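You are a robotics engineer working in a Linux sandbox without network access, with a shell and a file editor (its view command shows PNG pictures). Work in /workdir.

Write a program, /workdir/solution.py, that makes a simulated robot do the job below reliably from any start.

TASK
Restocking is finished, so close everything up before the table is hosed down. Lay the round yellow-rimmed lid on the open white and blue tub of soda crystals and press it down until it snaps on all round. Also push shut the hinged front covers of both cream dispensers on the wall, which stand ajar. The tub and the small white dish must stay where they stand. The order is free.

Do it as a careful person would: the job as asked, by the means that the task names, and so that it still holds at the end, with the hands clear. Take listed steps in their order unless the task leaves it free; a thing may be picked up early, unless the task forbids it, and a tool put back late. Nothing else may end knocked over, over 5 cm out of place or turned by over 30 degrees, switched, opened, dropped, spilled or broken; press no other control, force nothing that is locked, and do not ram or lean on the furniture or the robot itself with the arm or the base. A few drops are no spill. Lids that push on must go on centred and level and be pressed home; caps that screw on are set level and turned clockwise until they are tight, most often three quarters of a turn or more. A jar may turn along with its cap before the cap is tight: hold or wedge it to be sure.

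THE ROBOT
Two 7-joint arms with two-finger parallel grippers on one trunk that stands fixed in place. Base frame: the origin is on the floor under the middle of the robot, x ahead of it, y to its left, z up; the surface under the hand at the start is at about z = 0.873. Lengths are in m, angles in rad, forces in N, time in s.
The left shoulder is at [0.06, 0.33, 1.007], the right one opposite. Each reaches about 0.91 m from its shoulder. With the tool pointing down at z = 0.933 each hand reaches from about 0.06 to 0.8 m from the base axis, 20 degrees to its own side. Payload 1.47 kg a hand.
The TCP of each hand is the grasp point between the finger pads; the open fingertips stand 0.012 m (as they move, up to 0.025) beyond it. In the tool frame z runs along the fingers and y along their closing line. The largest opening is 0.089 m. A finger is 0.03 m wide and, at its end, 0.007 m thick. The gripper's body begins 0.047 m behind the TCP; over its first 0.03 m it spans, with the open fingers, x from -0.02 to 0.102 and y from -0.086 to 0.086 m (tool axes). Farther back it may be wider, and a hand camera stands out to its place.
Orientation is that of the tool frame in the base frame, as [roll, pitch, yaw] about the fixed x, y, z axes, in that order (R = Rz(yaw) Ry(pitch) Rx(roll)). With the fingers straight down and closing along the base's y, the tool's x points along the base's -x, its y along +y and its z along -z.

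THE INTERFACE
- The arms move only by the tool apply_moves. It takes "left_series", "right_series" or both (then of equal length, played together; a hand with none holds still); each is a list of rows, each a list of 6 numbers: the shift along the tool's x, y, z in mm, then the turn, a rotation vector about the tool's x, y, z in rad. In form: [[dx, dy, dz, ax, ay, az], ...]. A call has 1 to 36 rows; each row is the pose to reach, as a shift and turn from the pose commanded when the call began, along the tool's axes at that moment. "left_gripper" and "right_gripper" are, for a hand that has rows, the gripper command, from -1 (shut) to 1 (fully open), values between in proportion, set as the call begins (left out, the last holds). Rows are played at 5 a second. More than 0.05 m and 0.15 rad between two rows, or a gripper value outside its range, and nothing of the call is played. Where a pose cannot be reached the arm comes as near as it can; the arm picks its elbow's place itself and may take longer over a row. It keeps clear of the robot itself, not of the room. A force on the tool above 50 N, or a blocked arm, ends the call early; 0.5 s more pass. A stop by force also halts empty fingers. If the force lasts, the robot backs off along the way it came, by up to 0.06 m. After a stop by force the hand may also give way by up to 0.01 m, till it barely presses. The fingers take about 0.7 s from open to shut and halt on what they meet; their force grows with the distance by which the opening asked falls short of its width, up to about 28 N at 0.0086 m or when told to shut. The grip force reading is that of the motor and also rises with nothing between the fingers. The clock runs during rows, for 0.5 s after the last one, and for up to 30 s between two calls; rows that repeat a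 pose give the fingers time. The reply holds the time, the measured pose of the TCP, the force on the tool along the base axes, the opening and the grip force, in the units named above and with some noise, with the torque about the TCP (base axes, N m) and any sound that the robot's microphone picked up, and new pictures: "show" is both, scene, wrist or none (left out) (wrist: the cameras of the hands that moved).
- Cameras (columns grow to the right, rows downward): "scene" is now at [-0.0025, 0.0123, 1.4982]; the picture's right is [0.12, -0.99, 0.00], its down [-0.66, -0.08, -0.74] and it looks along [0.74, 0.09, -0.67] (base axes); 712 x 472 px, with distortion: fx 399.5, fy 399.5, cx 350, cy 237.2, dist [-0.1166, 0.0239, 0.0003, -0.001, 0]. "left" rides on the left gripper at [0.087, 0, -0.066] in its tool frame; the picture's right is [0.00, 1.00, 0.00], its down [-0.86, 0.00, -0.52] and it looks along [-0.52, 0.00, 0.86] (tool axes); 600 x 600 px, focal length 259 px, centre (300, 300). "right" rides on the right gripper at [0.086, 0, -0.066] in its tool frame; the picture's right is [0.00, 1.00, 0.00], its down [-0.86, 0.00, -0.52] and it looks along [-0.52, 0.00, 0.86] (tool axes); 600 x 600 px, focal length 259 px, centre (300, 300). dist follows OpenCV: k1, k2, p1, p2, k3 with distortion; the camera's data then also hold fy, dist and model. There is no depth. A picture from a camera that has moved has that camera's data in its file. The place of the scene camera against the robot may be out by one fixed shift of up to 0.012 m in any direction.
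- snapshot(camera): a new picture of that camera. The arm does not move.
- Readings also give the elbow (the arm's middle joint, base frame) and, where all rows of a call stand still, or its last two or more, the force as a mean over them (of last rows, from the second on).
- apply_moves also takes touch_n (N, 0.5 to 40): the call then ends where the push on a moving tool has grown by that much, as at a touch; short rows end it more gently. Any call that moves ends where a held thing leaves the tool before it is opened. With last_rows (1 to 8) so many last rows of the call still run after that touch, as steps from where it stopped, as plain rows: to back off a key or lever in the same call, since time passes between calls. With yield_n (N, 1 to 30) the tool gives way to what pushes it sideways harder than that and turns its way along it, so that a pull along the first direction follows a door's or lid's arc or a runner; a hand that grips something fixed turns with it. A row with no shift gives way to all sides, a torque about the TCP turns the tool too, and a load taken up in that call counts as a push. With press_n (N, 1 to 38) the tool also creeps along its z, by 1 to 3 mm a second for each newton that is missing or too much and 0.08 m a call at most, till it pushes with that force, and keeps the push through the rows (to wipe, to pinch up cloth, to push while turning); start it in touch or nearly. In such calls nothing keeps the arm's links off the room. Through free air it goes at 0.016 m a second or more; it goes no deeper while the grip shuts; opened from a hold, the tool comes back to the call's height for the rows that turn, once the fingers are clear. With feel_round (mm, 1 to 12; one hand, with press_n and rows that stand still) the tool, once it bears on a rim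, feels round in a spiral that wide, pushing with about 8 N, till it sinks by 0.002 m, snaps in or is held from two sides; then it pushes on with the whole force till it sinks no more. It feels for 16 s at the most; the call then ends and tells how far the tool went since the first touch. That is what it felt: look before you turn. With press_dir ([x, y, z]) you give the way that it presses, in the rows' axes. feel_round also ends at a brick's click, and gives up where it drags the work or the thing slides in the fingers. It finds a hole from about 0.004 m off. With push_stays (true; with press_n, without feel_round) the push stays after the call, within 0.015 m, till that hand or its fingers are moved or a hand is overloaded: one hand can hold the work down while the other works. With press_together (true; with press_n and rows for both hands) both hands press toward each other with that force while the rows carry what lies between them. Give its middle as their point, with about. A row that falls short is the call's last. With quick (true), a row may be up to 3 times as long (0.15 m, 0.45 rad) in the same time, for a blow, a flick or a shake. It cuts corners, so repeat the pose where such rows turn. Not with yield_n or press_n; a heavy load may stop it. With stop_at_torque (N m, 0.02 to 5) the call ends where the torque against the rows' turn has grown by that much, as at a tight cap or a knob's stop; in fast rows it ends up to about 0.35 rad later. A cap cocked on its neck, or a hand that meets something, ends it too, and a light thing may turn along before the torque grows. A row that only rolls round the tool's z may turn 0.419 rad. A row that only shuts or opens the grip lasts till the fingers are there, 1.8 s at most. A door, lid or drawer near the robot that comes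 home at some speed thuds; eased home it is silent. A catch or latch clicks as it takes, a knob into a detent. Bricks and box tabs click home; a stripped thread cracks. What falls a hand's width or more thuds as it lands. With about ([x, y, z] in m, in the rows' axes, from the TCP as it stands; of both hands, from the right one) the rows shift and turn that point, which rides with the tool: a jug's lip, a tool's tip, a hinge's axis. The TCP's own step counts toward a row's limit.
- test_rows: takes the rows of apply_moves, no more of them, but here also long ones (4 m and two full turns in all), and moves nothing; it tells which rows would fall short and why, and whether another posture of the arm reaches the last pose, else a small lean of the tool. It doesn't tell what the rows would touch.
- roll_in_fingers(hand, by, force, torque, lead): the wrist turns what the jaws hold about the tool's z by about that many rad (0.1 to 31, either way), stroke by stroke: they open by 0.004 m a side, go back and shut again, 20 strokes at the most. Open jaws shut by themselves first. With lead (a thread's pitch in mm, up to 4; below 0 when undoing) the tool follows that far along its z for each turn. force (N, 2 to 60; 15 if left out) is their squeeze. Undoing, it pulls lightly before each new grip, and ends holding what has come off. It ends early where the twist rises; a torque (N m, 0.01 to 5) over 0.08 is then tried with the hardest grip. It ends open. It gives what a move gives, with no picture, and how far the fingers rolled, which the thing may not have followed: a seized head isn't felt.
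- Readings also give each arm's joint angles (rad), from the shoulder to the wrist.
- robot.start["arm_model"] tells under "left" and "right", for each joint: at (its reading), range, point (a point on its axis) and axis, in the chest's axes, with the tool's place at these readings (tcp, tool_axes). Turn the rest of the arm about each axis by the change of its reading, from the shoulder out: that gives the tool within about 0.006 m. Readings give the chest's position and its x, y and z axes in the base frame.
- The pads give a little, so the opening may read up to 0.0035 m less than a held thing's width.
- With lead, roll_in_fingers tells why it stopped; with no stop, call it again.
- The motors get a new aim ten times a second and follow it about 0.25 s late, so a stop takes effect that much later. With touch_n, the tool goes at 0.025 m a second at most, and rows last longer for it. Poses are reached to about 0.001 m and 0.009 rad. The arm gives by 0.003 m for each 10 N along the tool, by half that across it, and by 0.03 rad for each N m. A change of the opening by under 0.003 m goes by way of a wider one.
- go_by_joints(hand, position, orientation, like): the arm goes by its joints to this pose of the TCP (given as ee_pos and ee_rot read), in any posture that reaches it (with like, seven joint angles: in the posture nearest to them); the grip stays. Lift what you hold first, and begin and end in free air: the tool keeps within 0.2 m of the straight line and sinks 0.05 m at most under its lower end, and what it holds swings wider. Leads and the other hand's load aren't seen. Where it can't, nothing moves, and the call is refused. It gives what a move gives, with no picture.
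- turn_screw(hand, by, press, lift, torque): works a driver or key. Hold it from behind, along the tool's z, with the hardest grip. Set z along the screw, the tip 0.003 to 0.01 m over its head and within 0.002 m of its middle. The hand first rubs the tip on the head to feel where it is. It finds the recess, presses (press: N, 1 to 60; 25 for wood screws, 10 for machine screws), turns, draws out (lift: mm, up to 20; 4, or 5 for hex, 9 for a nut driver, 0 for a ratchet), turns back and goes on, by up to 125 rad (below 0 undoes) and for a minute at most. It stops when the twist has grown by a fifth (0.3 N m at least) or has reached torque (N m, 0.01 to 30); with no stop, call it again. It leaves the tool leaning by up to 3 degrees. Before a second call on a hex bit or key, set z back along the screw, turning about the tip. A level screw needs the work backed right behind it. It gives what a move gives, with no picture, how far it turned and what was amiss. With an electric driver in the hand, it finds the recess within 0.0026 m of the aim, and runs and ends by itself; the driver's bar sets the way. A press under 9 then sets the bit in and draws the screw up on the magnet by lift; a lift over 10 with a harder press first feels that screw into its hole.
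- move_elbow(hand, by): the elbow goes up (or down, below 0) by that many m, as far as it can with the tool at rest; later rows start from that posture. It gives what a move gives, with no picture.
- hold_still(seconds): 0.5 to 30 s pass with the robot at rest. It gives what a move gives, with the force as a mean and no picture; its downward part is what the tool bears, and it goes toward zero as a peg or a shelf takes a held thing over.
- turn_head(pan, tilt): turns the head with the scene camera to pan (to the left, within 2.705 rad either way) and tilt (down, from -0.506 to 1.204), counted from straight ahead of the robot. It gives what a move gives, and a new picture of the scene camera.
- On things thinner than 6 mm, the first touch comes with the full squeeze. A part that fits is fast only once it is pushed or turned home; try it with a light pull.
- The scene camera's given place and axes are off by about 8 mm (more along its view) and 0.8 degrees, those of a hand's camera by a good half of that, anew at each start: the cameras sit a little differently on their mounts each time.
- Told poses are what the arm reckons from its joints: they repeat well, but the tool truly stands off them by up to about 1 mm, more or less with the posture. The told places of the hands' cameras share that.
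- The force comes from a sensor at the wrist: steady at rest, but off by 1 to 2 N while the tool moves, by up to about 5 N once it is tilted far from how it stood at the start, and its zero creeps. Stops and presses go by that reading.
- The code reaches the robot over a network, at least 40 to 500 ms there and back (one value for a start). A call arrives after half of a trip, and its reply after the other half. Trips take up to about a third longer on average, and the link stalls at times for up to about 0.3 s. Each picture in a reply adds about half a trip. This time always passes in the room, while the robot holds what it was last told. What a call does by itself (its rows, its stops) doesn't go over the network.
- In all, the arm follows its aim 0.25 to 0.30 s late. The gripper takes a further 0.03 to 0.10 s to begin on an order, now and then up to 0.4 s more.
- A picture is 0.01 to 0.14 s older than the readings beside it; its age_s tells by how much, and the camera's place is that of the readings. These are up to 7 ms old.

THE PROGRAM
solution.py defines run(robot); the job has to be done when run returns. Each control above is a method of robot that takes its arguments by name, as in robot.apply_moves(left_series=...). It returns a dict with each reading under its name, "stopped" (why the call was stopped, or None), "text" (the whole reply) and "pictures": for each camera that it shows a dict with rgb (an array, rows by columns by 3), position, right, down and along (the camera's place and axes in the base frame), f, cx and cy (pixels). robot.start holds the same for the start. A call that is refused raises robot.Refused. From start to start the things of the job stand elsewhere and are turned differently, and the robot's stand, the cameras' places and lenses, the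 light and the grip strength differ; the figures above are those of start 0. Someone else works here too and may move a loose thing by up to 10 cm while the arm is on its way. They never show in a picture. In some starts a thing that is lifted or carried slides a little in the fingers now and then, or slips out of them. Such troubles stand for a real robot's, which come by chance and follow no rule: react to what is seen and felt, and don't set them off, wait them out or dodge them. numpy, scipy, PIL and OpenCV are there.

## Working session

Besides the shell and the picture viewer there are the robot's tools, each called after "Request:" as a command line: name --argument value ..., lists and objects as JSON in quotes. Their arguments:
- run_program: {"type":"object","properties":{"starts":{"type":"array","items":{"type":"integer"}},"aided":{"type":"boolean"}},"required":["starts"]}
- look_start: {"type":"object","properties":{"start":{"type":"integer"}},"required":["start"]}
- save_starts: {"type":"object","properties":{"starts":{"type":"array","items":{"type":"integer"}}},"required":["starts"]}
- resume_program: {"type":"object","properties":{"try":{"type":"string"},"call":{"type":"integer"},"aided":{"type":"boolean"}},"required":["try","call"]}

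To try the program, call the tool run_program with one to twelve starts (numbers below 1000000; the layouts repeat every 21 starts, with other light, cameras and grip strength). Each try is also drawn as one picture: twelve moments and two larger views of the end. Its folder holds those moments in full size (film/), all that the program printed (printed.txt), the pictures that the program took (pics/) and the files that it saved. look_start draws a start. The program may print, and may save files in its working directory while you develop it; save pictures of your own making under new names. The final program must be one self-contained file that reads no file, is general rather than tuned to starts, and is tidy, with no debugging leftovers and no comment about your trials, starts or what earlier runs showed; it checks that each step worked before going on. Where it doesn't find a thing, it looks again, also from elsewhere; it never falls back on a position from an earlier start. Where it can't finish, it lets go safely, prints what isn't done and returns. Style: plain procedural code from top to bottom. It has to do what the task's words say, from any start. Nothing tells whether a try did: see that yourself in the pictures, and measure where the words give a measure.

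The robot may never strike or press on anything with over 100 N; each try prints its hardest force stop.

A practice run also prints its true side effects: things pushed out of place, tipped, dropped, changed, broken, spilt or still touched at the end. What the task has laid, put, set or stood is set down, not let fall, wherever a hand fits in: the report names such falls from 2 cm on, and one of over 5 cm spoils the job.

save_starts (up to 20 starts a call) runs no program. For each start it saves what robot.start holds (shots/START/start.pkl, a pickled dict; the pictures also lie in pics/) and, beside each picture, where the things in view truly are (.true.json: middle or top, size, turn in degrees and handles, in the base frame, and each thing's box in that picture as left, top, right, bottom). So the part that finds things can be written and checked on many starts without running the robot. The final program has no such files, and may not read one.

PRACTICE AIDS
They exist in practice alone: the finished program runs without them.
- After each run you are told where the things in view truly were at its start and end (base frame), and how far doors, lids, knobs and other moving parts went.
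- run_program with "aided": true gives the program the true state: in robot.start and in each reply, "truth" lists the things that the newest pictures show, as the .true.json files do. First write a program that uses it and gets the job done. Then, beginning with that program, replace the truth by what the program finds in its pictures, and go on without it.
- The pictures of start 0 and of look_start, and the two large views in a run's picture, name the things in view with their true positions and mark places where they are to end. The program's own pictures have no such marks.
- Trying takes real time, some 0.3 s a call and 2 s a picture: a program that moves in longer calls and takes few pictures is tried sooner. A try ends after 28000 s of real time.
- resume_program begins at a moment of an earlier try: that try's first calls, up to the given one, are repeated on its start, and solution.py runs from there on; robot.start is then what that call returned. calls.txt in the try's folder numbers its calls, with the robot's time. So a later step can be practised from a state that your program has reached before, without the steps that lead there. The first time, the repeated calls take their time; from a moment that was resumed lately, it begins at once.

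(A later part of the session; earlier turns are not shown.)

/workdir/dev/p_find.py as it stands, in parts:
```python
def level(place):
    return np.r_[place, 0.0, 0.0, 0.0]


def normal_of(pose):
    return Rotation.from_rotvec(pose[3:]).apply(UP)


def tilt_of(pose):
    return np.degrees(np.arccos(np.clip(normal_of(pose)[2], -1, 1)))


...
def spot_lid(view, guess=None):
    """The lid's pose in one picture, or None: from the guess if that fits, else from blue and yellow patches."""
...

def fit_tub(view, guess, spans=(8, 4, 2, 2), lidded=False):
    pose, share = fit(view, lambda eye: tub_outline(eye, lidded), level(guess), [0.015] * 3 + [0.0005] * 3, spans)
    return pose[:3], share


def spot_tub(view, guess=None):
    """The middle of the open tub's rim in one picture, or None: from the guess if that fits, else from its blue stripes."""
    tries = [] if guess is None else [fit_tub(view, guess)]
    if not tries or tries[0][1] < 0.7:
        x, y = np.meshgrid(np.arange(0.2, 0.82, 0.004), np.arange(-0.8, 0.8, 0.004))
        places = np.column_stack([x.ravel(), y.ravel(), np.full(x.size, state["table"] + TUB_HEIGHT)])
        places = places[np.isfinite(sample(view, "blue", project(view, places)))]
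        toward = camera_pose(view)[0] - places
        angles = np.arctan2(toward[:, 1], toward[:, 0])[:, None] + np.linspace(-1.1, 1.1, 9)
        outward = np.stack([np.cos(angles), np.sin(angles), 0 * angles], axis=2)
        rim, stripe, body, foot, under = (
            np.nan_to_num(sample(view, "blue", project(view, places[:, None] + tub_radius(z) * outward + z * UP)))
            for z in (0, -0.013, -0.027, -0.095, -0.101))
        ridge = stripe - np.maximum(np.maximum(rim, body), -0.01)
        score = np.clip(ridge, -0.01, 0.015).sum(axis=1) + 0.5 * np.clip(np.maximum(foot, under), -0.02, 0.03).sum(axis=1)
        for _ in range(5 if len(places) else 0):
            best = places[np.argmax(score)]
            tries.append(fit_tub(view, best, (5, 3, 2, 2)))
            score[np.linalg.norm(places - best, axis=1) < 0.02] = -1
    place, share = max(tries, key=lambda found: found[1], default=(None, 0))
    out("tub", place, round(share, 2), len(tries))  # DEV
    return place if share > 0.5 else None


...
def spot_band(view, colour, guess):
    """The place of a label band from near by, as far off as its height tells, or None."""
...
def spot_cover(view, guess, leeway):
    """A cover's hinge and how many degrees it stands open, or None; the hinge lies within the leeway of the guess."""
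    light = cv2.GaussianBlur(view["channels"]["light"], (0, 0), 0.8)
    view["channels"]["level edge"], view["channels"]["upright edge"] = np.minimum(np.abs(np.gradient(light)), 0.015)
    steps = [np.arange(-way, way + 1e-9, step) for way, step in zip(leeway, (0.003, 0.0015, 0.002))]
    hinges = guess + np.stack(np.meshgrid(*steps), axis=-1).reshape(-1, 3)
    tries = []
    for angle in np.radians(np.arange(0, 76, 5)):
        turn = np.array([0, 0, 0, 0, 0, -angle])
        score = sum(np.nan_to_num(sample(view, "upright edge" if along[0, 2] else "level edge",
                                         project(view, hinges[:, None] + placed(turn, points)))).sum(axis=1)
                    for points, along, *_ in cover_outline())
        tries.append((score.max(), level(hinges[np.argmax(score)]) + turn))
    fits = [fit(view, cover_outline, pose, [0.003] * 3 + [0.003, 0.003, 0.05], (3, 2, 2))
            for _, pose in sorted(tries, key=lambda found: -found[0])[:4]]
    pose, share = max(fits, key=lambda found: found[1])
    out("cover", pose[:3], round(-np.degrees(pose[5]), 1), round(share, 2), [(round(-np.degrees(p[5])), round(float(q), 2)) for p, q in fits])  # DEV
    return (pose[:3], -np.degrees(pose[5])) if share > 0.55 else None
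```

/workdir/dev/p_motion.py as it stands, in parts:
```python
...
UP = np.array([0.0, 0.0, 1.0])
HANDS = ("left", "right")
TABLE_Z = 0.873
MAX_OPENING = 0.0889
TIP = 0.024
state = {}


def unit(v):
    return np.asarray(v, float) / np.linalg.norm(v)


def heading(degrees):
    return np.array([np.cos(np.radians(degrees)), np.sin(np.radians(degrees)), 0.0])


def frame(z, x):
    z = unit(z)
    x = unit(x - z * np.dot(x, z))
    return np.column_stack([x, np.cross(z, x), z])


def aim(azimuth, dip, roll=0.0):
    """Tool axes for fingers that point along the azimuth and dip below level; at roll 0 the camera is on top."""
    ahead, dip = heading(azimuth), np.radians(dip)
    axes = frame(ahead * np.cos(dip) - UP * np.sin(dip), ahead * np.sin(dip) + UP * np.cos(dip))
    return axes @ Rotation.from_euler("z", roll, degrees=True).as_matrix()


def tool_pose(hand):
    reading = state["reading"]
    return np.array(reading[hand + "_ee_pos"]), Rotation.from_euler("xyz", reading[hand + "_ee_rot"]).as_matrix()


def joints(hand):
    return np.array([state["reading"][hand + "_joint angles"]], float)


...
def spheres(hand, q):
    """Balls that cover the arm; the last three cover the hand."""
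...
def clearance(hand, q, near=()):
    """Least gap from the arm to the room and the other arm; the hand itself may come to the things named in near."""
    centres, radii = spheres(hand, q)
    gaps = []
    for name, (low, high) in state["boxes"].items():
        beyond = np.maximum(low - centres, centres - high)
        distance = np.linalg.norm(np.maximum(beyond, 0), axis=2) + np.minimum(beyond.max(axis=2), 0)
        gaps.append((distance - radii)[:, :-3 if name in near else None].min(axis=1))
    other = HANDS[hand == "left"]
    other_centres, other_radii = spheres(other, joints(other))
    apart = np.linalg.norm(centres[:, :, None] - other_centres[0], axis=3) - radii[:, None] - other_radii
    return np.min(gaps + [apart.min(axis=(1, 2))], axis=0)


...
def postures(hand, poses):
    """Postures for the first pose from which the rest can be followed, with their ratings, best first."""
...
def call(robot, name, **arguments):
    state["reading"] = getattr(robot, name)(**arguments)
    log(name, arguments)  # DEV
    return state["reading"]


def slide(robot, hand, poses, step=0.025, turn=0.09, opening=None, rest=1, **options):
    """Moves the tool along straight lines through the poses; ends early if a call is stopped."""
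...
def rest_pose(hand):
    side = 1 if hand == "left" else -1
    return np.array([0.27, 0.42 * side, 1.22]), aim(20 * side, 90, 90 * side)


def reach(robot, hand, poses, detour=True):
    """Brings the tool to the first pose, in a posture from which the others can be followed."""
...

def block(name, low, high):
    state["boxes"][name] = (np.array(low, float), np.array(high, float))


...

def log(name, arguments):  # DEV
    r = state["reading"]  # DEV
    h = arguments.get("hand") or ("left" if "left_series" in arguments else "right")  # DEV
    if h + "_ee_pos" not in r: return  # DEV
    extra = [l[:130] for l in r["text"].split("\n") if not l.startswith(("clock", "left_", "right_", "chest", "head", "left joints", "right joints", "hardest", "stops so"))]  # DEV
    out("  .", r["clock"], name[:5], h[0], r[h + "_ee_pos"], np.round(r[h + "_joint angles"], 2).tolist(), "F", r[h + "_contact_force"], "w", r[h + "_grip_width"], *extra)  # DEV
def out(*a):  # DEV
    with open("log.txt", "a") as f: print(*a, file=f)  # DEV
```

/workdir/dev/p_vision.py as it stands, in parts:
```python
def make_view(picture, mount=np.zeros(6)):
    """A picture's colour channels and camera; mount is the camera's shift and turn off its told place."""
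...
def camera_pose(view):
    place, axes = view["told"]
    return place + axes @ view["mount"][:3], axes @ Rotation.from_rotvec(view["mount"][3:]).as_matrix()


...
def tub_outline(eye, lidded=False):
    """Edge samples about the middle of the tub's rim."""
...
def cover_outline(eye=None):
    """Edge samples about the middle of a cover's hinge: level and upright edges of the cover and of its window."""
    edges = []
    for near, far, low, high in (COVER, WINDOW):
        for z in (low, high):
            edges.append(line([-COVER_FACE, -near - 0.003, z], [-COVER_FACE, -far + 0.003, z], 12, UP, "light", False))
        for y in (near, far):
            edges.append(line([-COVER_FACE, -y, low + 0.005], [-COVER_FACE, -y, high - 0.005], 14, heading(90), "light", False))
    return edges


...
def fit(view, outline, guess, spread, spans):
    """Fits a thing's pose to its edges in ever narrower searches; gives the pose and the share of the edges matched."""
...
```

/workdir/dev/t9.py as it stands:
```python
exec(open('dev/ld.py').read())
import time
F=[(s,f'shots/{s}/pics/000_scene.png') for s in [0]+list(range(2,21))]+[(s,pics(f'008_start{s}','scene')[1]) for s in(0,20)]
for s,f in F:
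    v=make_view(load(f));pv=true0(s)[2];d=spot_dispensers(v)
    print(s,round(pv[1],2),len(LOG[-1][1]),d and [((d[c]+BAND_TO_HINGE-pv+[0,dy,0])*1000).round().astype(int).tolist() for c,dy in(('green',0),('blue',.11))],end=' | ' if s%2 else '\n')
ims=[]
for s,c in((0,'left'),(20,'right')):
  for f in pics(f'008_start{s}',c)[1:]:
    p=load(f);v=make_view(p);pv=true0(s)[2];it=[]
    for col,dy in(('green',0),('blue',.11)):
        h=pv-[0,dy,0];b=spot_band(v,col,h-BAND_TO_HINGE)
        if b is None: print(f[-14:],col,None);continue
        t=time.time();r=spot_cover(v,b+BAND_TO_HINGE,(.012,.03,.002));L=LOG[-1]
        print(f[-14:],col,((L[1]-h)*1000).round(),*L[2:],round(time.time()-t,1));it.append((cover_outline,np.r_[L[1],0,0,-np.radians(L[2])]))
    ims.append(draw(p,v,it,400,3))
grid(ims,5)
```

View /workdir/dev/a.png

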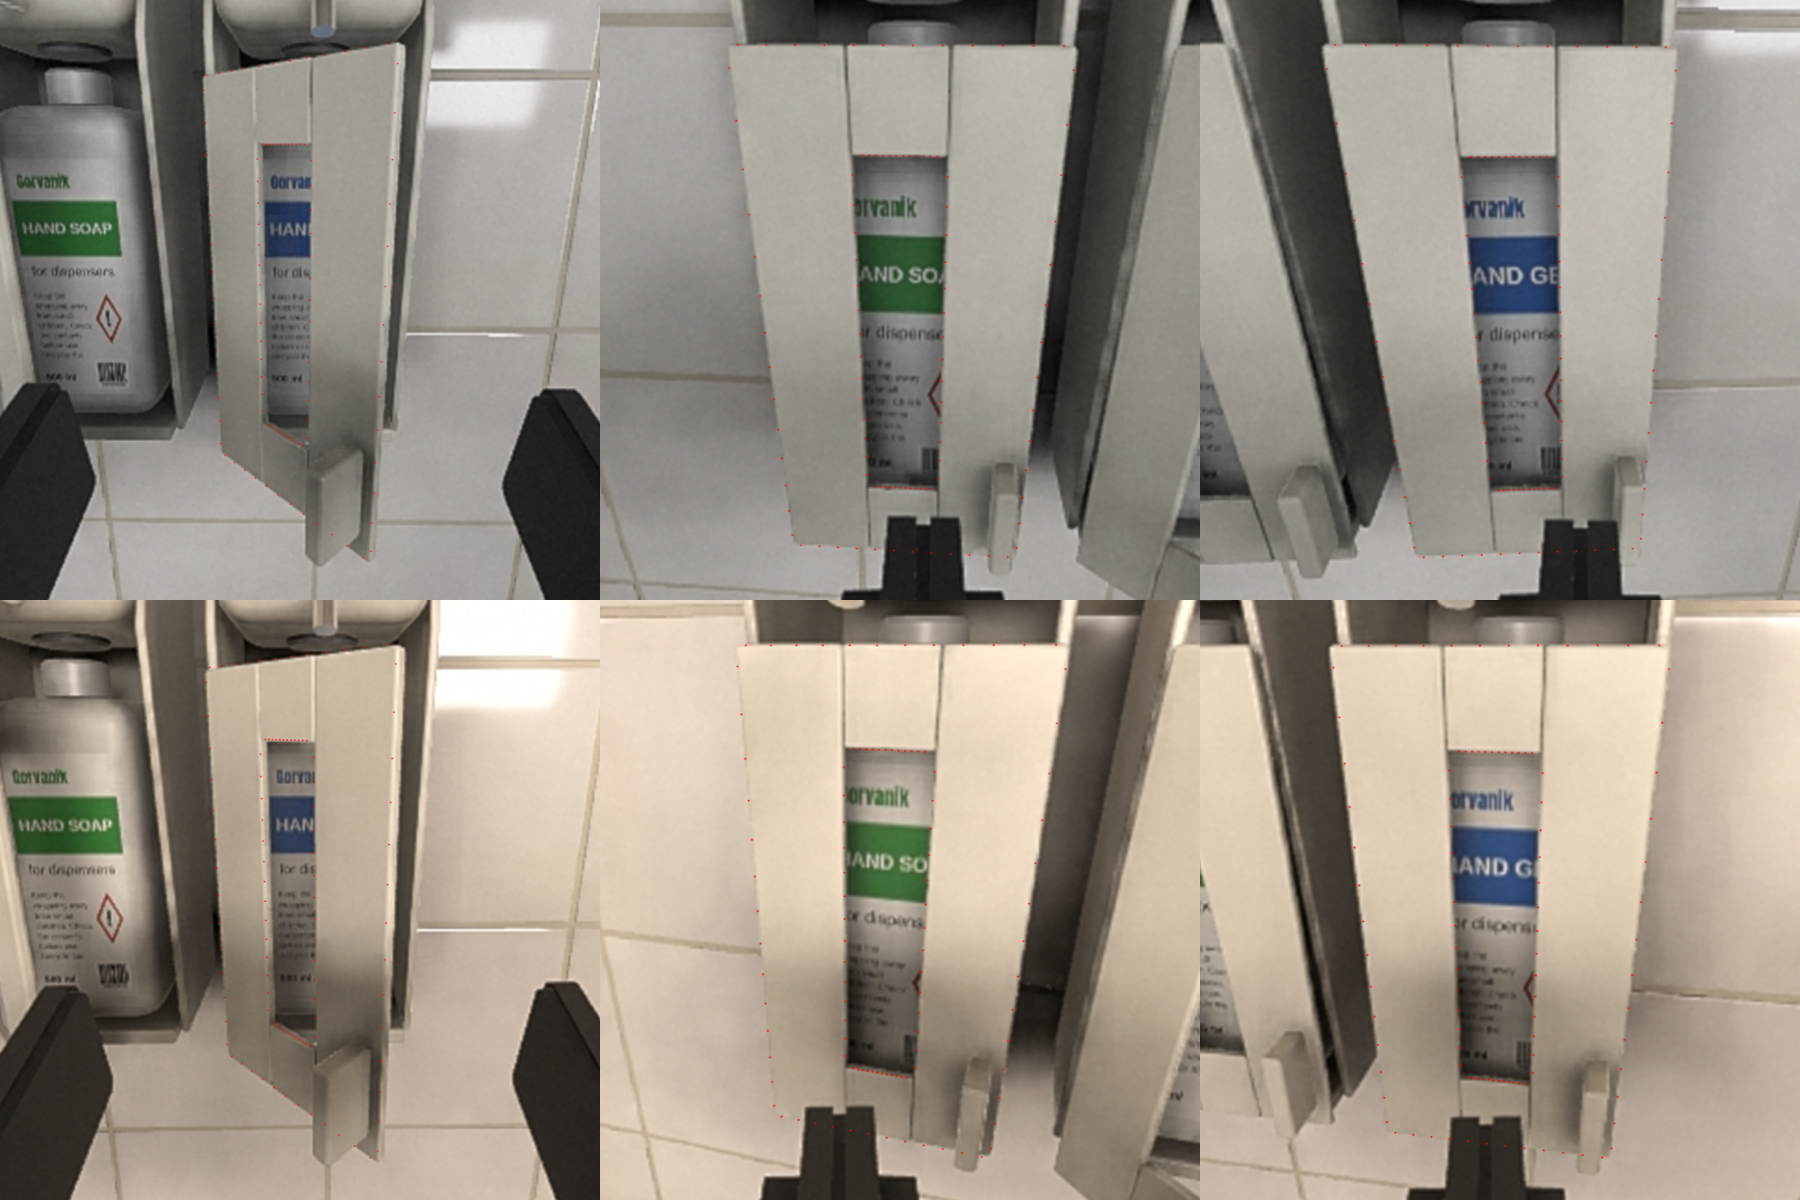

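```bash
cd /workdir && cat > dev/p_const.py <<'EOF'
LID_RADIUS, LID_HEIGHT, LID_CORNER = 0.0578, 0.0093, 0.0025
LID_RING, LID_FACE = (0.0423, 0.0482), 0.0028
TUB_RADIUS, TUB_HEIGHT, TUB_TAPER = 0.0548, 0.107, 0.056
TUB_STRIPES = ((-0.0113, -1), (-0.0143, 1), (-0.096, -1), (-0.102, 1))
COVER, WINDOW = (0.0, 0.088, -0.081, 0.0845), (0.031, 0.057, -0.0503, 0.0598)
BAND_HEIGHT, DISPENSER_PITCH = 0.024, 0.11
BAND_TO_HINGE = np.array([-0.01, 0.04, -0.024])
EOF
python - <<'EOF'
s=open('/workdir/dev/p_vision.py').read()
s=s.replace("[-COVER_FACE, ","[0, ")
open('/workdir/dev/p_vision.py','w').write(s)
s=open('/workdir/dev/p_find.py').read()
s=s.replace('''    for angle in np.radians(np.arange(0, 76, 5)):
        turn = np.array([0, 0, 0, 0, 0, -angle])
''','''    toward = camera_pose(view)[0] - guess
    for angle in np.arange(0, 65 + np.degrees(np.arctan2(toward[1], -toward[0])), 4):
        turn = np.array([0, 0, 0, 0, 0, -np.radians(angle)])
''')
s=s.replace('''def fit_tub(view, guess, spans=(8, 4, 2, 2), lidded=False):
    pose, share = fit(view, lambda eye: tub_outline(eye, lidded), level(guess), [0.015] * 3 + [0.0005] * 3, spans)
''','''def fit_tub(view, guess, spans=(10, 6, 3, 2), lidded=False):
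    spread = [0.015, 0.015, 0.0001 if lidded else 0.015, 0.0001, 0.0001, 0.0001]
    pose, share = fit(view, lambda eye: tub_outline(eye, lidded), level(guess), spread, spans)
''')
s=s.replace("return place if share > 0.5 else None","return place if share > 0.55 else None")
open('/workdir/dev/p_find.py','w').write(s)
s=open('/workdir/dev/p_motion.py').read()
s=s.replace('''    state["reading"] = getattr(robot, name)(**arguments)
    log(name, arguments)  # DEV
    return state["reading"]
''','''    reply = getattr(robot, name)(**arguments)
    state["reading"] = {**state["reading"], **reply}
    state["snapped"] |= any("heard" in words and "snap" in words for words in reply["text"].split("\\n"))
    log(name, arguments)  # DEV
    return reply
''')
a=s.index("def block(");b=s.index("def log(")
s=s[:a]+s[b:]
s=s.replace('''    h = arguments.get("hand")''','''    if name == "snapshot": return out("  . pic", arguments["camera"])  # DEV
    h = arguments.get("hand")''')
open('/workdir/dev/p_motion.py','w').write(s)
EOF
cat > dev/p_job.py <<'EOF'


def map_room():
    """Boxes that the arms keep out of: what has been found, and the parts of the room that the job gives no view of."""
    lid, tub, bands, table = state["lid"], state["tub"], state["bands"], state["table"]
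    boxes = {"table": ([0.15, -2, 0], [2, 2, table]), "trunk": ([-0.3, -0.09, 0], [0.05, 0.09, 1.7])}
    things = [np.array([0.27, 0, 0])]
    for name, place in (("lid", lid), ("tub", tub)):
        if place is not None:
            boxes[name] = (place[:3] - [0.058, 0.058, 0.2], place[:3] + [0.058, 0.058, 0.005])
            things.append(place[:3])
    wall, left, _ = np.max(things, axis=0) + 0.25
    if bands:
        low, high = np.min(list(bands.values()), axis=0), np.max(list(bands.values()), axis=0)
        boxes["dispensers"] = (low - [0.08, 0.05, 0.12], high + [1, 0.05, 0.2])
        wall, left = high[0] + 0.08, high[1] + 0.29
    boxes.update(wall=([wall, -2, 0], [2, 2, 3]), beside=([0.48, left, 0], [2, 2, 3]))
    state["boxes"] = {name: np.array(box, float) for name, box in boxes.items()}


def note(**found):
    state.update(found)
    map_room()


def look(robot, camera):
    picture = call(robot, "snapshot", camera=camera)["pictures"][camera]
    return make_view(picture, state["mounts"].get(camera, np.zeros(6)))


def set_grip(robot, hand, opening):
    """Sets the opening with the tool at rest; gives the width that the fingers came to."""
    return slide(robot, hand, [tool_pose(hand)], opening=opening, rest=4)[hand + "_grip_width"]


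def park(robot, hands=HANDS):
    for hand in hands:
        place, axes = tool_pose(hand)
        if np.linalg.norm(place - rest_pose(hand)[0]) > 0.03 and not reach(robot, hand, [rest_pose(hand)]):
            slide(robot, hand, [(place - 0.05 * axes[:, 2] + 0.05 * UP, axes)], touch_n=15)
            reach(robot, hand, [rest_pose(hand)])


def search(robot, spot, on_wall=False):
    """Looks round with the head, then with each hand from two places, until the thing is spotted; None if it never is."""
    park(robot)
    for pan in (robot.start["head pan, tilt"][0], 0.55, -0.55, 0.0):
        call(robot, "turn_head", pan=pan, tilt=0.35 if on_wall else 0.8)
        found = spot(make_view(state["reading"]["pictures"]["scene"]))
        if found is not None:
            return found
    for hand in HANDS:
        for y in (0.4 * SIDE[hand], 0.05 * SIDE[hand]):
            if found is None and reach(robot, hand, [(np.array([0.4, y, 1.22]), aim(0, -15 if on_wall else 70))]):
                found = spot(look(robot, hand))
        park(robot)
    return found


def viewpoint(target, axes, distance=0.15):
    """The tool pose with these axes from which the hand's camera sees the target clear of the fingers."""
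    return target[:3] - axes @ [0.04, 0, distance], axes


def calibrate(robot, hand):
    """Finds how the hand's camera sits on its mount, from sightings of the lid with the hand turned different ways."""
    side, lid, rows, sums = SIDE[hand], state["lid"], [], []
    state["mounts"].pop(hand, None)
    park(robot, [OTHER[hand]])
    for turns, distance in (((-90, 90, 0), 0.19), ((0, 90, 0), 0.12), ((-60, 45, -70), 0.13), ((0, 50, 0), 0.15)):
        if not reach(robot, hand, [viewpoint(lid, aim(side * turns[0], turns[1], side * turns[2]), distance)]):
            continue
        view = look(robot, hand)
        lid = spot_lid(view, lid)
        if lid is None or (rows and np.linalg.norm(lid[:3] - sums[-1]) > 0.03):
            return False
        note(lid=lid)
        place, axes = view["told"]
        rows.append(np.hstack([np.eye(3), -axes, -np.cross(axes.T, lid[:3] - place).T]))
        sums.append(lid[:3])
    if len(rows) < 3:
        return False
    rows, sums = np.vstack(rows), np.concatenate(sums)
    prior = np.diag([0, 0, 0, 0.1, 0.1, 0.1, 0.1, 0.1, 0.1])
    values = np.linalg.lstsq(np.vstack([rows, prior]), np.r_[sums, np.zeros(9)], rcond=None)[0]
    out("CAL", hand, values[:3], values[3:] * 1000, "res", (rows @ values - sums) * 1000)  # DEV
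    if np.abs(rows @ values - sums).max() > 0.003:
        return False
    state["mounts"][hand] = values[3:]
    note(lid=np.r_[values[:3], lid[3:]])
    return True


def pinch_poses(lid, azimuth, roll):
    """Above, before and at the lid's near edge with one finger over it and one under, then lifting it level."""
    toward, tilt = heading(azimuth), Rotation.align_vectors([normal_of(lid)], [UP])[0].as_matrix()
    lean = np.degrees(np.arcsin(-(tilt @ toward)[2]))
    dip = max(22 - lean, 0)
    axes = tilt @ aim(azimuth, dip, roll)
    edge = lid[:3] - tilt @ (0.059 * toward + 0.0045 * UP)
    place = edge + (0.010 - TIP) * axes[:, 2] + 0.0075 * tilt @ aim(azimuth, dip)[:, 0]
    near = ("table", "lid")
    return [(place - 0.04 * toward + 0.12 * UP, axes, "lid"), (place - 0.03 * tilt @ toward, axes, *near), (place, axes, *near),
            (place + 0.03 * UP, aim(azimuth, 10 + max(lean, 0), roll), *near), (place + 0.11 * UP, aim(azimuth, 5, roll), *near)]


def lay_poses(tub, azimuth, roll, held=None):
    """Over the tub, down with the lid's far skirt beyond the rim, back till that hooks, fingers out, and away.

    held is the lid's middle and normal in the tool's frame."""
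    toward, axes = heading(azimuth), aim(azimuth, 10, roll)
    wanted = aim(azimuth, 10)[:, 0]
    middle, normal = held or (np.array([0, 0, 0.072]), axes.T @ wanted)
    axes = Rotation.align_vectors([wanted], [axes @ normal])[0].as_matrix() @ axes
    place = tub + 0.0097 * UP - axes @ middle
    ways = ((0.006, 0.035), (0.006, 0), (0.0, 0), (0.0, 0.002), (-0.03, 0.002), (-0.08, 0.1))
    return [(place + ahead * toward + up * UP, axes, "tub", "lid") for ahead, up in ways]


def plan_carry():
    """The hand, its azimuths at the lid and at the tub, and its roll, by which the whole carry goes best; or None."""
    lid, tub, best = state["lid"], state["tub"], (0, None)
    for hand in ("right", "left"):
        side = SIDE[hand]
        for pick, lay in ((90, 90), (90, 75), (105, 105), (75, 75), (105, 90), (90, 60), (75, 60), (60, 60), (120, 105)):
            plan = (hand, -side * pick, -side * lay, -side * 90)
            options = postures(hand, pinch_poses(lid, plan[1], plan[3]) + lay_poses(tub, *plan[2:]))
            if options and options[0][1] > best[0]:
                best = (options[0][1], plan)
            if best[0] > 0.4:
                break
        if best[0] > 0.1:
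            break
    out("PLAN", best)  # DEV
    return best[1]


def holds_lid(hand):
    return 0.005 < state["reading"][hand + "_grip_width"] < 0.017


def pick_lid(robot, hand, azimuth, lay_azimuth, roll):
    """Pinches the lid's edge where it overhangs and lifts it; tells whether the fingers hold it."""
    poses = pinch_poses(state["lid"], azimuth, roll)
    if not reach(robot, hand, poses + lay_poses(state["tub"], lay_azimuth, roll)):
        return False
    set_grip(robot, hand, 0.022)
    for stage, leeway in ((0, 0.03), (1, 0.008)):
        slide(robot, hand, [poses[stage]], step=0.015, touch_n=20 if stage else None)
        lid = spot_lid(look(robot, hand), state["lid"])
        if lid is None or np.linalg.norm(lid[:3] - state["lid"][:3]) > leeway:
            slide(robot, hand, poses[:1], step=0.015)
            return False
        note(lid=lid)
        poses = pinch_poses(lid, azimuth, roll)
    if not slide(robot, hand, poses[1:3], step=0.005, touch_n=10)["stopped"]:
        set_grip(robot, hand, 0)
        if holds_lid(hand):
            slide(robot, hand, poses[3:4], step=0.005)
        if holds_lid(hand):
            slide(robot, hand, poses[4:], step=0.01)
    if holds_lid(hand):
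        return True
    withdraw(robot, hand, azimuth)
    return False


def withdraw(robot, hand, azimuth):
    """Opens a little, draws the fingers back off the lid's edge and rises."""
    set_grip(robot, hand, 0.02)
    place, axes = tool_pose(hand)
    back = place - 0.03 * heading(azimuth)
    slide(robot, hand, [(back, axes)], step=0.005)
    slide(robot, hand, [(np.r_[back[:2], max(back[2], state["table"] + 0.2)], axes)])


def sight_held(view, hand, guess):
    """The middle and the normal of the held lid in the tool's frame, from its edge-on outline; or None."""
    place, axes = tool_pose(hand)
    tries = []
    for lean in (0, -0.07, 0.07):
        turn = Rotation.from_rotvec([lean, 0, 0])
        pose = np.r_[place + axes @ turn.apply(guess[0]), Rotation.align_vectors([axes @ turn.apply(guess[1])], [UP])[0].as_rotvec()]
        tries.append(fit(view, lid_outline, pose, [0.005] * 3 + [0.03, 0.03, 0.001], (20, 12, 8, 4, 2, 2)))
    pose, share = max(tries, key=lambda found: found[1])
    out("HELD", pose[:3], round(tilt_of(pose), 1), axes.T @ (pose[:3] - place), axes.T @ normal_of(pose), [round(float(q), 2) for _, q in tries])  # DEV
    return (axes.T @ (pose[:3] - place), axes.T @ normal_of(pose)) if share > 0.4 else None


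def lay_lid(robot, hand, azimuth, roll):
    """Carries the lid over the tub, hooks its far skirt over the rim and lets it down; tells whether it got there."""
    held = (np.array([0, 0, 0.072]), aim(0, 0, roll).T @ UP)
    for _ in range(6):
        poses = lay_poses(state["tub"], azimuth, roll, held)
        slide(robot, hand, poses[:1], step=0.012)
        if not holds_lid(hand):
            return False
        view = look(robot, hand)
        tub, held = spot_tub(view, state["tub"]), sight_held(view, hand, held) or held
        if tub is None:
            tub = spot_tub(look(robot, "scene"))
            note(tub=state["tub"] if tub is None else np.r_[tub[:2], state["tub"][2]])
            continue
        note(tub=tub, table=tub[2] - TUB_HEIGHT)
        poses = lay_poses(tub, azimuth, roll, held)
        if np.linalg.norm(poses[0][0] - tool_pose(hand)[0]) > 0.005:
            continue
        slide(robot, hand, poses[:2], step=0.004, touch_n=7)
        if holds_lid(hand) and tool_pose(hand)[0][2] < poses[1][0][2] + 0.004:
            slide(robot, hand, poses[2:3], step=0.002)
            slide(robot, hand, poses[3:4], opening=0.015, rest=3)
            slide(robot, hand, poses[4:5], step=0.003)
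            slide(robot, hand, poses[5:])
            note(lid=level(tub))
            return True
    return False


def put_back(robot, hand, azimuth, roll):
    """Lays a lid that could not be brought onto the tub back where it was picked up."""
    poses = pinch_poses(state["lid"], azimuth, roll)
    slide(robot, hand, [poses[4]], step=0.012)
    slide(robot, hand, [poses[3], poses[2]], step=0.005, touch_n=7)
    withdraw(robot, hand, azimuth)


def carry_lid(robot):
    """Brings the lid from where it lies onto the tub; tells whether it lies there now."""
    plan = plan_carry()
    if plan is None:
        return False
    hand, pick, lay, roll = plan
    park(robot, [OTHER[hand]])
    if not ((hand in state["mounts"] or calibrate(robot, hand)) and pick_lid(robot, hand, pick, lay, roll)):
        return False
    if lay_lid(robot, hand, lay, roll):
        return True
    if holds_lid(hand):
        put_back(robot, hand, pick, roll)
    return False


def inspect(robot, hand):
    """Measures the lid on the tub, and the tub under it, from aslant; tells whether both were seen."""
    side = SIDE[hand]
    for turns in ((-75, 35, -90), (-45, 40, -60), (0, 45, 0)):
        if not reach(robot, hand, [viewpoint(state["lid"][:3] - 0.02 * UP, aim(side * turns[0], turns[1], side * turns[2]), 0.17)]):
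            continue
        view = look(robot, hand)
        lid = spot_lid(view, state["lid"])
        if lid is None or abs(lid[2] - state["tub"][2]) > 0.025:
            continue
        tub, share = max((fit_tub(view, np.r_[guess[:2], state["tub"][2]], lidded=True) for guess in (state["tub"], lid)),
                         key=lambda found: found[1])
        out("INSPECT", (lid[:3] - tub) * 1000, round(tilt_of(lid), 1), tub, round(share, 2))  # DEV
        if share > 0.45:
            note(lid=lid, tub=tub)
            return True
    return False


def seated():
    offset = state["lid"][:3] - state["tub"]
    return tilt_of(state["lid"]) < 1.8 and np.hypot(*offset[:2]) < 0.003 and offset[2] < 0.0025


def nudge_lid(robot, hand):
    """Pushes the edge where the lid overhangs toward the tub's middle, with the shut fingers upright."""
    lid, tub = state["lid"], state["tub"]
    outward = unit((lid[:3] - tub + 0.03 * normal_of(lid)) * [1, 1, 0])
    height = lid[2] - LID_RADIUS * (normal_of(lid) @ outward) - 0.004 + TIP
    start, end = (np.r_[middle[:2], height] + (LID_RADIUS + gap) * outward for middle, gap in ((lid, 0.02), (tub, 0.007)))
    for sign in (1, -1):
        axes = frame(-UP, sign * np.cross(UP, outward))
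        poses = [(start + 0.06 * UP, axes, "lid", "tub"), (start, axes, "lid", "tub"), (end, axes, "lid", "tub")]
        if reach(robot, hand, poses):
            set_grip(robot, hand, 0)
            if not slide(robot, hand, poses[1:2], step=0.005, touch_n=6)["stopped"]:
                slide(robot, hand, poses[2:], step=0.0015, touch_n=8)
            slide(robot, hand, [poses[1], poses[0]], step=0.01)
            return


def press_poses(lid, azimuth):
    """Over the lid's middle, then just above it and above six places round it."""
    top, axes = lid[:3] + (LID_HEIGHT / 2 + TIP + 0.005) * UP, aim(azimuth, 90)
    places = [top + 0.06 * UP, top] + [top + 0.038 * heading(azimuth + 90 + 60 * k) for k in range(6)]
    return [(place, axes, "lid", "tub") for place in places]


def press_lid(robot, hand, azimuth):
    """Presses the lid down in the middle and all round with the shut fingers; tells whether it went home."""
    poses = press_poses(state["lid"], azimuth)
    if not reach(robot, hand, poses):
        return False
    set_grip(robot, hand, 0)
    lid = spot_lid(look(robot, hand), state["lid"])
    if lid is None or np.linalg.norm(lid[:3] - state["lid"][:3]) > 0.006:
        return False
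    heights = []
    for place, axes, *_ in poses[1:] + poses[1:2]:
        slide(robot, hand, [(place, axes)], step=0.015, rest=0)
        if not slide(robot, hand, [(place - 0.011 * UP, axes)], step=0.001, touch_n=4)["stopped"]:
            break
        pressed = slide(robot, hand, [tool_pose(hand)], rest=9, press_n=28)
        heights.append(pressed[hand + "_ee_pos"][2])
        slide(robot, hand, [(place, axes)], step=0.005, rest=0)
    slide(robot, hand, [(place, axes), poses[0]])
    out("PRESS", heights, state["snapped"])  # DEV
    return len(heights) == len(poses) and state["snapped"]


def fasten_lid(robot):
    """Centres the lid that lies on the tub and presses it home; tells whether it snapped on and sits level."""
    choices = [(hand, -SIDE[hand] * azimuth) for hand in ("right", "left") for azimuth in (90, 45, 0)]
    ratings = [max([0] + [rating for _, rating in postures(hand, press_poses(state["lid"], azimuth))[:1]]) for hand, azimuth in choices]
    out("RATINGS", np.round(ratings, 2))  # DEV
    hand, azimuth = choices[np.argmax(np.minimum(ratings, 0.6))]
    park(robot, [OTHER[hand]])
    if not ((hand in state["mounts"] or calibrate(robot, hand)) and inspect(robot, hand)):
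        return False
    for _ in range(3):
        if not seated():
            nudge_lid(robot, hand)
            if not inspect(robot, hand):
                return False
    return seated() and press_lid(robot, hand, azimuth) and inspect(robot, hand) and seated()


def close_tub(robot):
    """Finds the lid anew in each round and takes it on from there; gives what is amiss, or None when it is on."""
    for _ in range(6):
        note(lid=search(robot, spot_lid))
        if state["lid"] is None:
            return "the lid was not found"
        if state["tub"] is None or state["lid"][2] < state["tub"][2] - 0.03:
            note(tub=search(robot, spot_tub))
            if state["tub"] is None:
                return "the open tub was not found"
            if not carry_lid(robot):
                continue
        if fasten_lid(robot):
            return None
    return "the lid is not snapped onto the tub"


def push_poses(hinge, angle, axes):
    """From before the cover's free side along its arc until a little past shut."""
    ways = [(angle, 0.05), (angle, 0.015)] + [(a, 0.004 + a / 5000) for a in np.arange(angle - 10, 4, -10)] + [(0, -0.008)]
    tips = [hinge + 0.07 * heading(-90 - a) + gap * heading(180 - a) for a, gap in ways]
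    return [(tip - TIP * axes[:, 2], axes, "dispensers") for tip in tips]


def survey_cover(robot, hand, colour):
    """Looks at a dispenser from the front, from other spots if need be; gives its hinge and its angle, or None."""
    for offset in ((-0.17, 0.01, 0), (-0.17, 0.01, 0), (-0.15, -0.02, -0.01), (-0.2, 0.04, 0.01), (-0.22, -0.04, 0)):
        guess = state["bands"][colour]
        if not any(reach(robot, hand, [(guess + BAND_TO_HINGE + offset, aim(-SIDE[hand] * azimuth, -15), "dispensers")]) for azimuth in (0, 20)):
            continue
        view = look(robot, hand)
        band = spot_band(view, colour, guess)
        if band is None:
            continue
        note(bands={name: place + band - guess for name, place in state["bands"].items()})
        found = spot_cover(view, band + BAND_TO_HINGE, (0.009, 0.024, 0.002)) if np.linalg.norm(band - guess) < 0.025 else None
        if found is not None:
            return found
    return None


def shut_cover(robot, colour):
    """Pushes a dispenser's cover shut with the fingertips; tells whether it is seen shut afterward."""
    hand = "left" if state["bands"][colour][1] > 0.03 else "right"
    park(robot, [OTHER[hand]])
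    set_grip(robot, hand, 0)
    pushed = False
    for attempt in range(4):
        found = survey_cover(robot, hand, colour)
        if found is None:
            return False
        hinge, angle = found
        if pushed and angle < 3.5:
            return True
        toward = hinge - [0, 0.07 + 0.33 * SIDE[hand], 0]
        ways = [push_poses(hinge, max(angle, 0), aim(np.degrees(np.arctan2(toward[1], toward[0])), dip)) for dip in (0, -12, -24)]
        poses = next((poses for poses in ways if attempt < 3 and reach(robot, hand, poses)), None)
        if poses is None:
            return False
        touched = slide(robot, hand, poses[1:], step=0.003, touch_n=10)["stopped"]
        place, axes = tool_pose(hand)
        pushed = bool(touched) and (place + TIP * axes[:, 2])[0] > hinge[0] - 0.02
        out("PUSH", touched, (place + TIP * axes[:, 2] - hinge) * 1000)  # DEV
        slide(robot, hand, [(place - 0.1 * axes[:, 2], axes)], step=0.015)
    return False


def run(robot):
    state.clear()
    note(reading=robot.start, arms=robot.start["arm_model"], chest=np.array(robot.start["chest position"]),
         table=TABLE_Z, lid=None, tub=None, bands=None, mounts={}, snapped=False)
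    note(bands=search(robot, spot_dispensers, on_wall=True))
    undone = [close_tub(robot)]
    if state["bands"] is None:
        undone.append("the dispensers were not found")
    else:
        for colour in ("green", "blue"):
            if not shut_cover(robot, colour):
                undone.append(f"the cover of the dispenser with the {colour} label is not seen shut")
    park(robot)
    undone = [words for words in undone if words]
    print("Not done: " + "; ".join(undone) + "." if undone else "The lid is snapped on and both covers are shut.")
EOF
python - <<'EOF'
s=open('/workdir/dev/p_motion.py').read()
s=s.replace('HANDS = ("left", "right")\n','HANDS = ("left", "right")\nSIDE, OTHER = {"left": 1, "right": -1}, {"left": "right", "right": "left"}\n')
s=s.replace('''    other = HANDS[hand == "left"]
    other_centres, other_radii = spheres(other, joints(other))''','''    other_centres, other_radii = spheres(OTHER[hand], joints(OTHER[hand]))''')
s=s.replace('''    side = 1 if hand == "left" else -1
''','''    side = SIDE[hand]
''')
s=s.replace("state = {}\n","#CONST\nstate = {}\nnp.set_printoptions(precision=4, suppress=True, linewidth=250)  # DEV\n")
open('/workdir/dev/p_motion.py','w').write(s)
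s=open('/workdir/dev/p_job.py').read()
s=s.replace(", step=0.015, touch_n=20 if stage else None)",", step=0.015)")
open('/workdir/dev/p_job.py','w').write(s)
EOF
cat > dev/build.py <<'EOF'
import sys,re
r=lambda n:open(f'/workdir/dev/p_{n}.py').read()
s=r('motion').replace('#CONST\n',r('const'))+r('vision')+r('find')+r('job')
if 'final' in sys.argv:
    s=''.join(l for l in s.splitlines(True) if not l.rstrip().endswith('# DEV'))
    s=re.sub(r'\n{4,}','\n\n\n',s)
for a in sys.argv[1:]:
    if a.endswith('.py'): s+=open(a).read()
open('/workdir/solution.py','w').write(s);compile(s,'s','exec');print(len(s.splitlines()),'lines')
EOF
python dev/build.py; python -m pyflakes solution.py 2>&1 | head; python dev/t9.py | tail -20
```

```text
934 lines
python3.13: No module named pyflakes
s/006_left.png green [ -1. -38.   9.] 24.1 0.53 [(24, 0.53), (-2, 0.47), (36, 0.48), (23, 0.49)] 0.3
s/006_left.png blue [-8. -7.  5.] 48.9 0.91 [(44, 0.72), (46, 0.79), (49, 0.91), (40, 0.84)] 0.3
s/010_left.png green [ -4. -28.   9.] 2.4 0.52 [(8, 0.44), (6, 0.44), (14, 0.43), (2, 0.52)] 0.3
s/010_left.png blue [-12.  -4.   6.] 44.7 0.77 [(45, 0.77), (47, 0.73), (40, 0.74), (37, 0.66)] 0.3
s/021_left.png green [-7. -4.  9.] 1.7 0.91 [(1, 0.87), (2, 0.91), (11, 0.83), (2, 0.89)] 0.3
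s/021_left.png blue [-7. -6.  7.] 43.3 0.81 [(43, 0.81), (46, 0.77), (45, 0.79), (52, 0.61)] 0.4
s/031_left.png green [-6. -3.  9.] 0.2 0.91 [(0, 0.91), (4, 0.74), (6, 0.67), (13, 0.48)] 0.2
s/031_left.png blue [-7. -3.  9.] 0.9 0.91 [(0, 0.85), (1, 0.91), (2, 0.91), (9, 0.71)] 0.3
s/032_left.png green [-7. -4.  7.] 1.7 0.97 [(1, 0.95), (2, 0.97), (2, 0.96), (9, 0.7)] 0.2
s/032_left.png blue [-10.  -4.   6.] 0.6 0.93 [(1, 0.93), (1, 0.91), (2, 0.87), (8, 0.73)] 0.3
/008_right.png green [-5.  8.  1.] 37.7 0.6 [(38, 0.6), (26, 0.47), (-3, 0.56), (4, 0.49)] 0.3
/008_right.png blue [1. 1. 1.] 47.6 0.88 [(48, 0.88), (43, 0.78), (43, 0.75), (39, 0.83)] 0.3
/010_right.png green [ 12. -16.   3.] 0.2 0.52 [(3, 0.51), (0, 0.52), (8, 0.38), (12, 0.47)] 0.3
/010_right.png blue [2. 1. 1.] 46.7 0.76 [(43, 0.57), (47, 0.76), (38, 0.7), (40, 0.73)] 0.4
/021_right.png green [-1.  3.  2.] -0.7 0.88 [(-1, 0.88), (0, 0.86), (5, 0.62), (15, 0.66)] 0.3
/021_right.png blue [-0.  2.  2.] 42.9 0.69 [(43, 0.67), (44, 0.64), (43, 0.69), (37, 0.67)] 0.4
/031_right.png green [-4.  3.  2.] -1.1 0.77 [(-1, 0.77), (2, 0.67), (10, 0.61), (6, 0.73)] 0.2
/031_right.png blue [-2.  3.  2.] -0.9 0.89 [(-1, 0.88), (-1, 0.89), (4, 0.78), (6, 0.78)] 0.3
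/032_right.png green [-1.  3.  1.] -0.2 0.95 [(0, 0.95), (0, 0.94), (6, 0.69), (7, 0.62)] 0.3
/032_right.png blue [-0.  3.  2.] -0.7 0.96 [(-1, 0.96), (0, 0.96), (4, 0.74), (7, 0.66)] 0.3
```

Request:
run_program --starts '[100]'

```text
start 100: the program ran to its end; ended at 192 s after 97 calls; force stops 0; side effects: none; picture: runs/010_start100/film.png
truly, at the start (base frame, m): sanitiser dispenser cover middle [0.825, -0.198, 1.247], turned to 45.0 degrees (shut 0.0, open 110.0); soda crystals tub middle [0.398, -0.155, 0.927], turned -64.0 degrees; soap dispenser cover middle [0.825, -0.088, 1.247], turned to 45.0 degrees (shut 0.0, open 110.0); swing spout middle [0.57, 0.283, 1.192], turned to 0.0 degrees (shut -50.0, open 50.0); spray gun middle [0.626, 0.283, 1.42], turned to -0.0 degrees (shut 0.0, open 24.0); lid middle [0.37, -0.35, 0.914], turned -90.0 degrees
truly, at the end (base frame, m): sanitiser dispenser cover middle [0.859, -0.212, 1.247], turned to -0.0 degrees (shut 0.0, open 110.0); soda crystals tub middle [0.404, -0.152, 0.927], turned -66.0 degrees; soap dispenser cover middle [0.859, -0.102, 1.247], turned to -0.0 degrees (shut 0.0, open 110.0); swing spout middle [0.57, 0.283, 1.192], turned to 0.0 degrees (shut -50.0, open 50.0); ramekin middle [0.37, -0.35, 0.894], turned -90.0 degrees; lid middle [0.404, -0.152, 0.979], turned -92.0 degrees; spray gun middle [0.626, 0.283, 1.42], turned to -0.0 degrees (shut 0.0, open 24.0); spout tap middle [0.669, 0.283, 1.085], turned to 0.0 degrees (shut 0.0, open 90.0)
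truly, parts that move: sanitiser dispenser cover turns from 0 (shut) to 110 (open) degrees: 45 at the start, -0 to 45 on the way, -0 at the end; soap dispenser cover turns from 0 (shut) to 110 (open) degrees: 45 at the start, -0 to 45 on the way, -0 at the end; swing spout turns from -50 (shut) to 50 (open) degrees: 0 at the start, 0 to 0 on the way, 0 at the end; spray gun turns from 0 (shut) to 24 (open) degrees: -0 at the start, -0 to -0 on the way, -0 at the end; spout tap turns from 0 (shut) to 90 (open) degrees: 0 at the start, 0 to 0 on the way, 0 at the end; spray trigger turns from 0 (shut) to 22 (open) degrees: -0 at the start, -0 to -0 on the way, -0 at the end; cold supply tap turns from 0 (shut) to 90 (open) degrees: 0 at the start, 0 to 0 on the way, 0 at the end; soap dispenser lever turns from 0 (shut) to 14 (open) degrees: -0 at the start, -0 to -0 on the way, -0 at the end
The lid is snapped on and both covers are shut.
```

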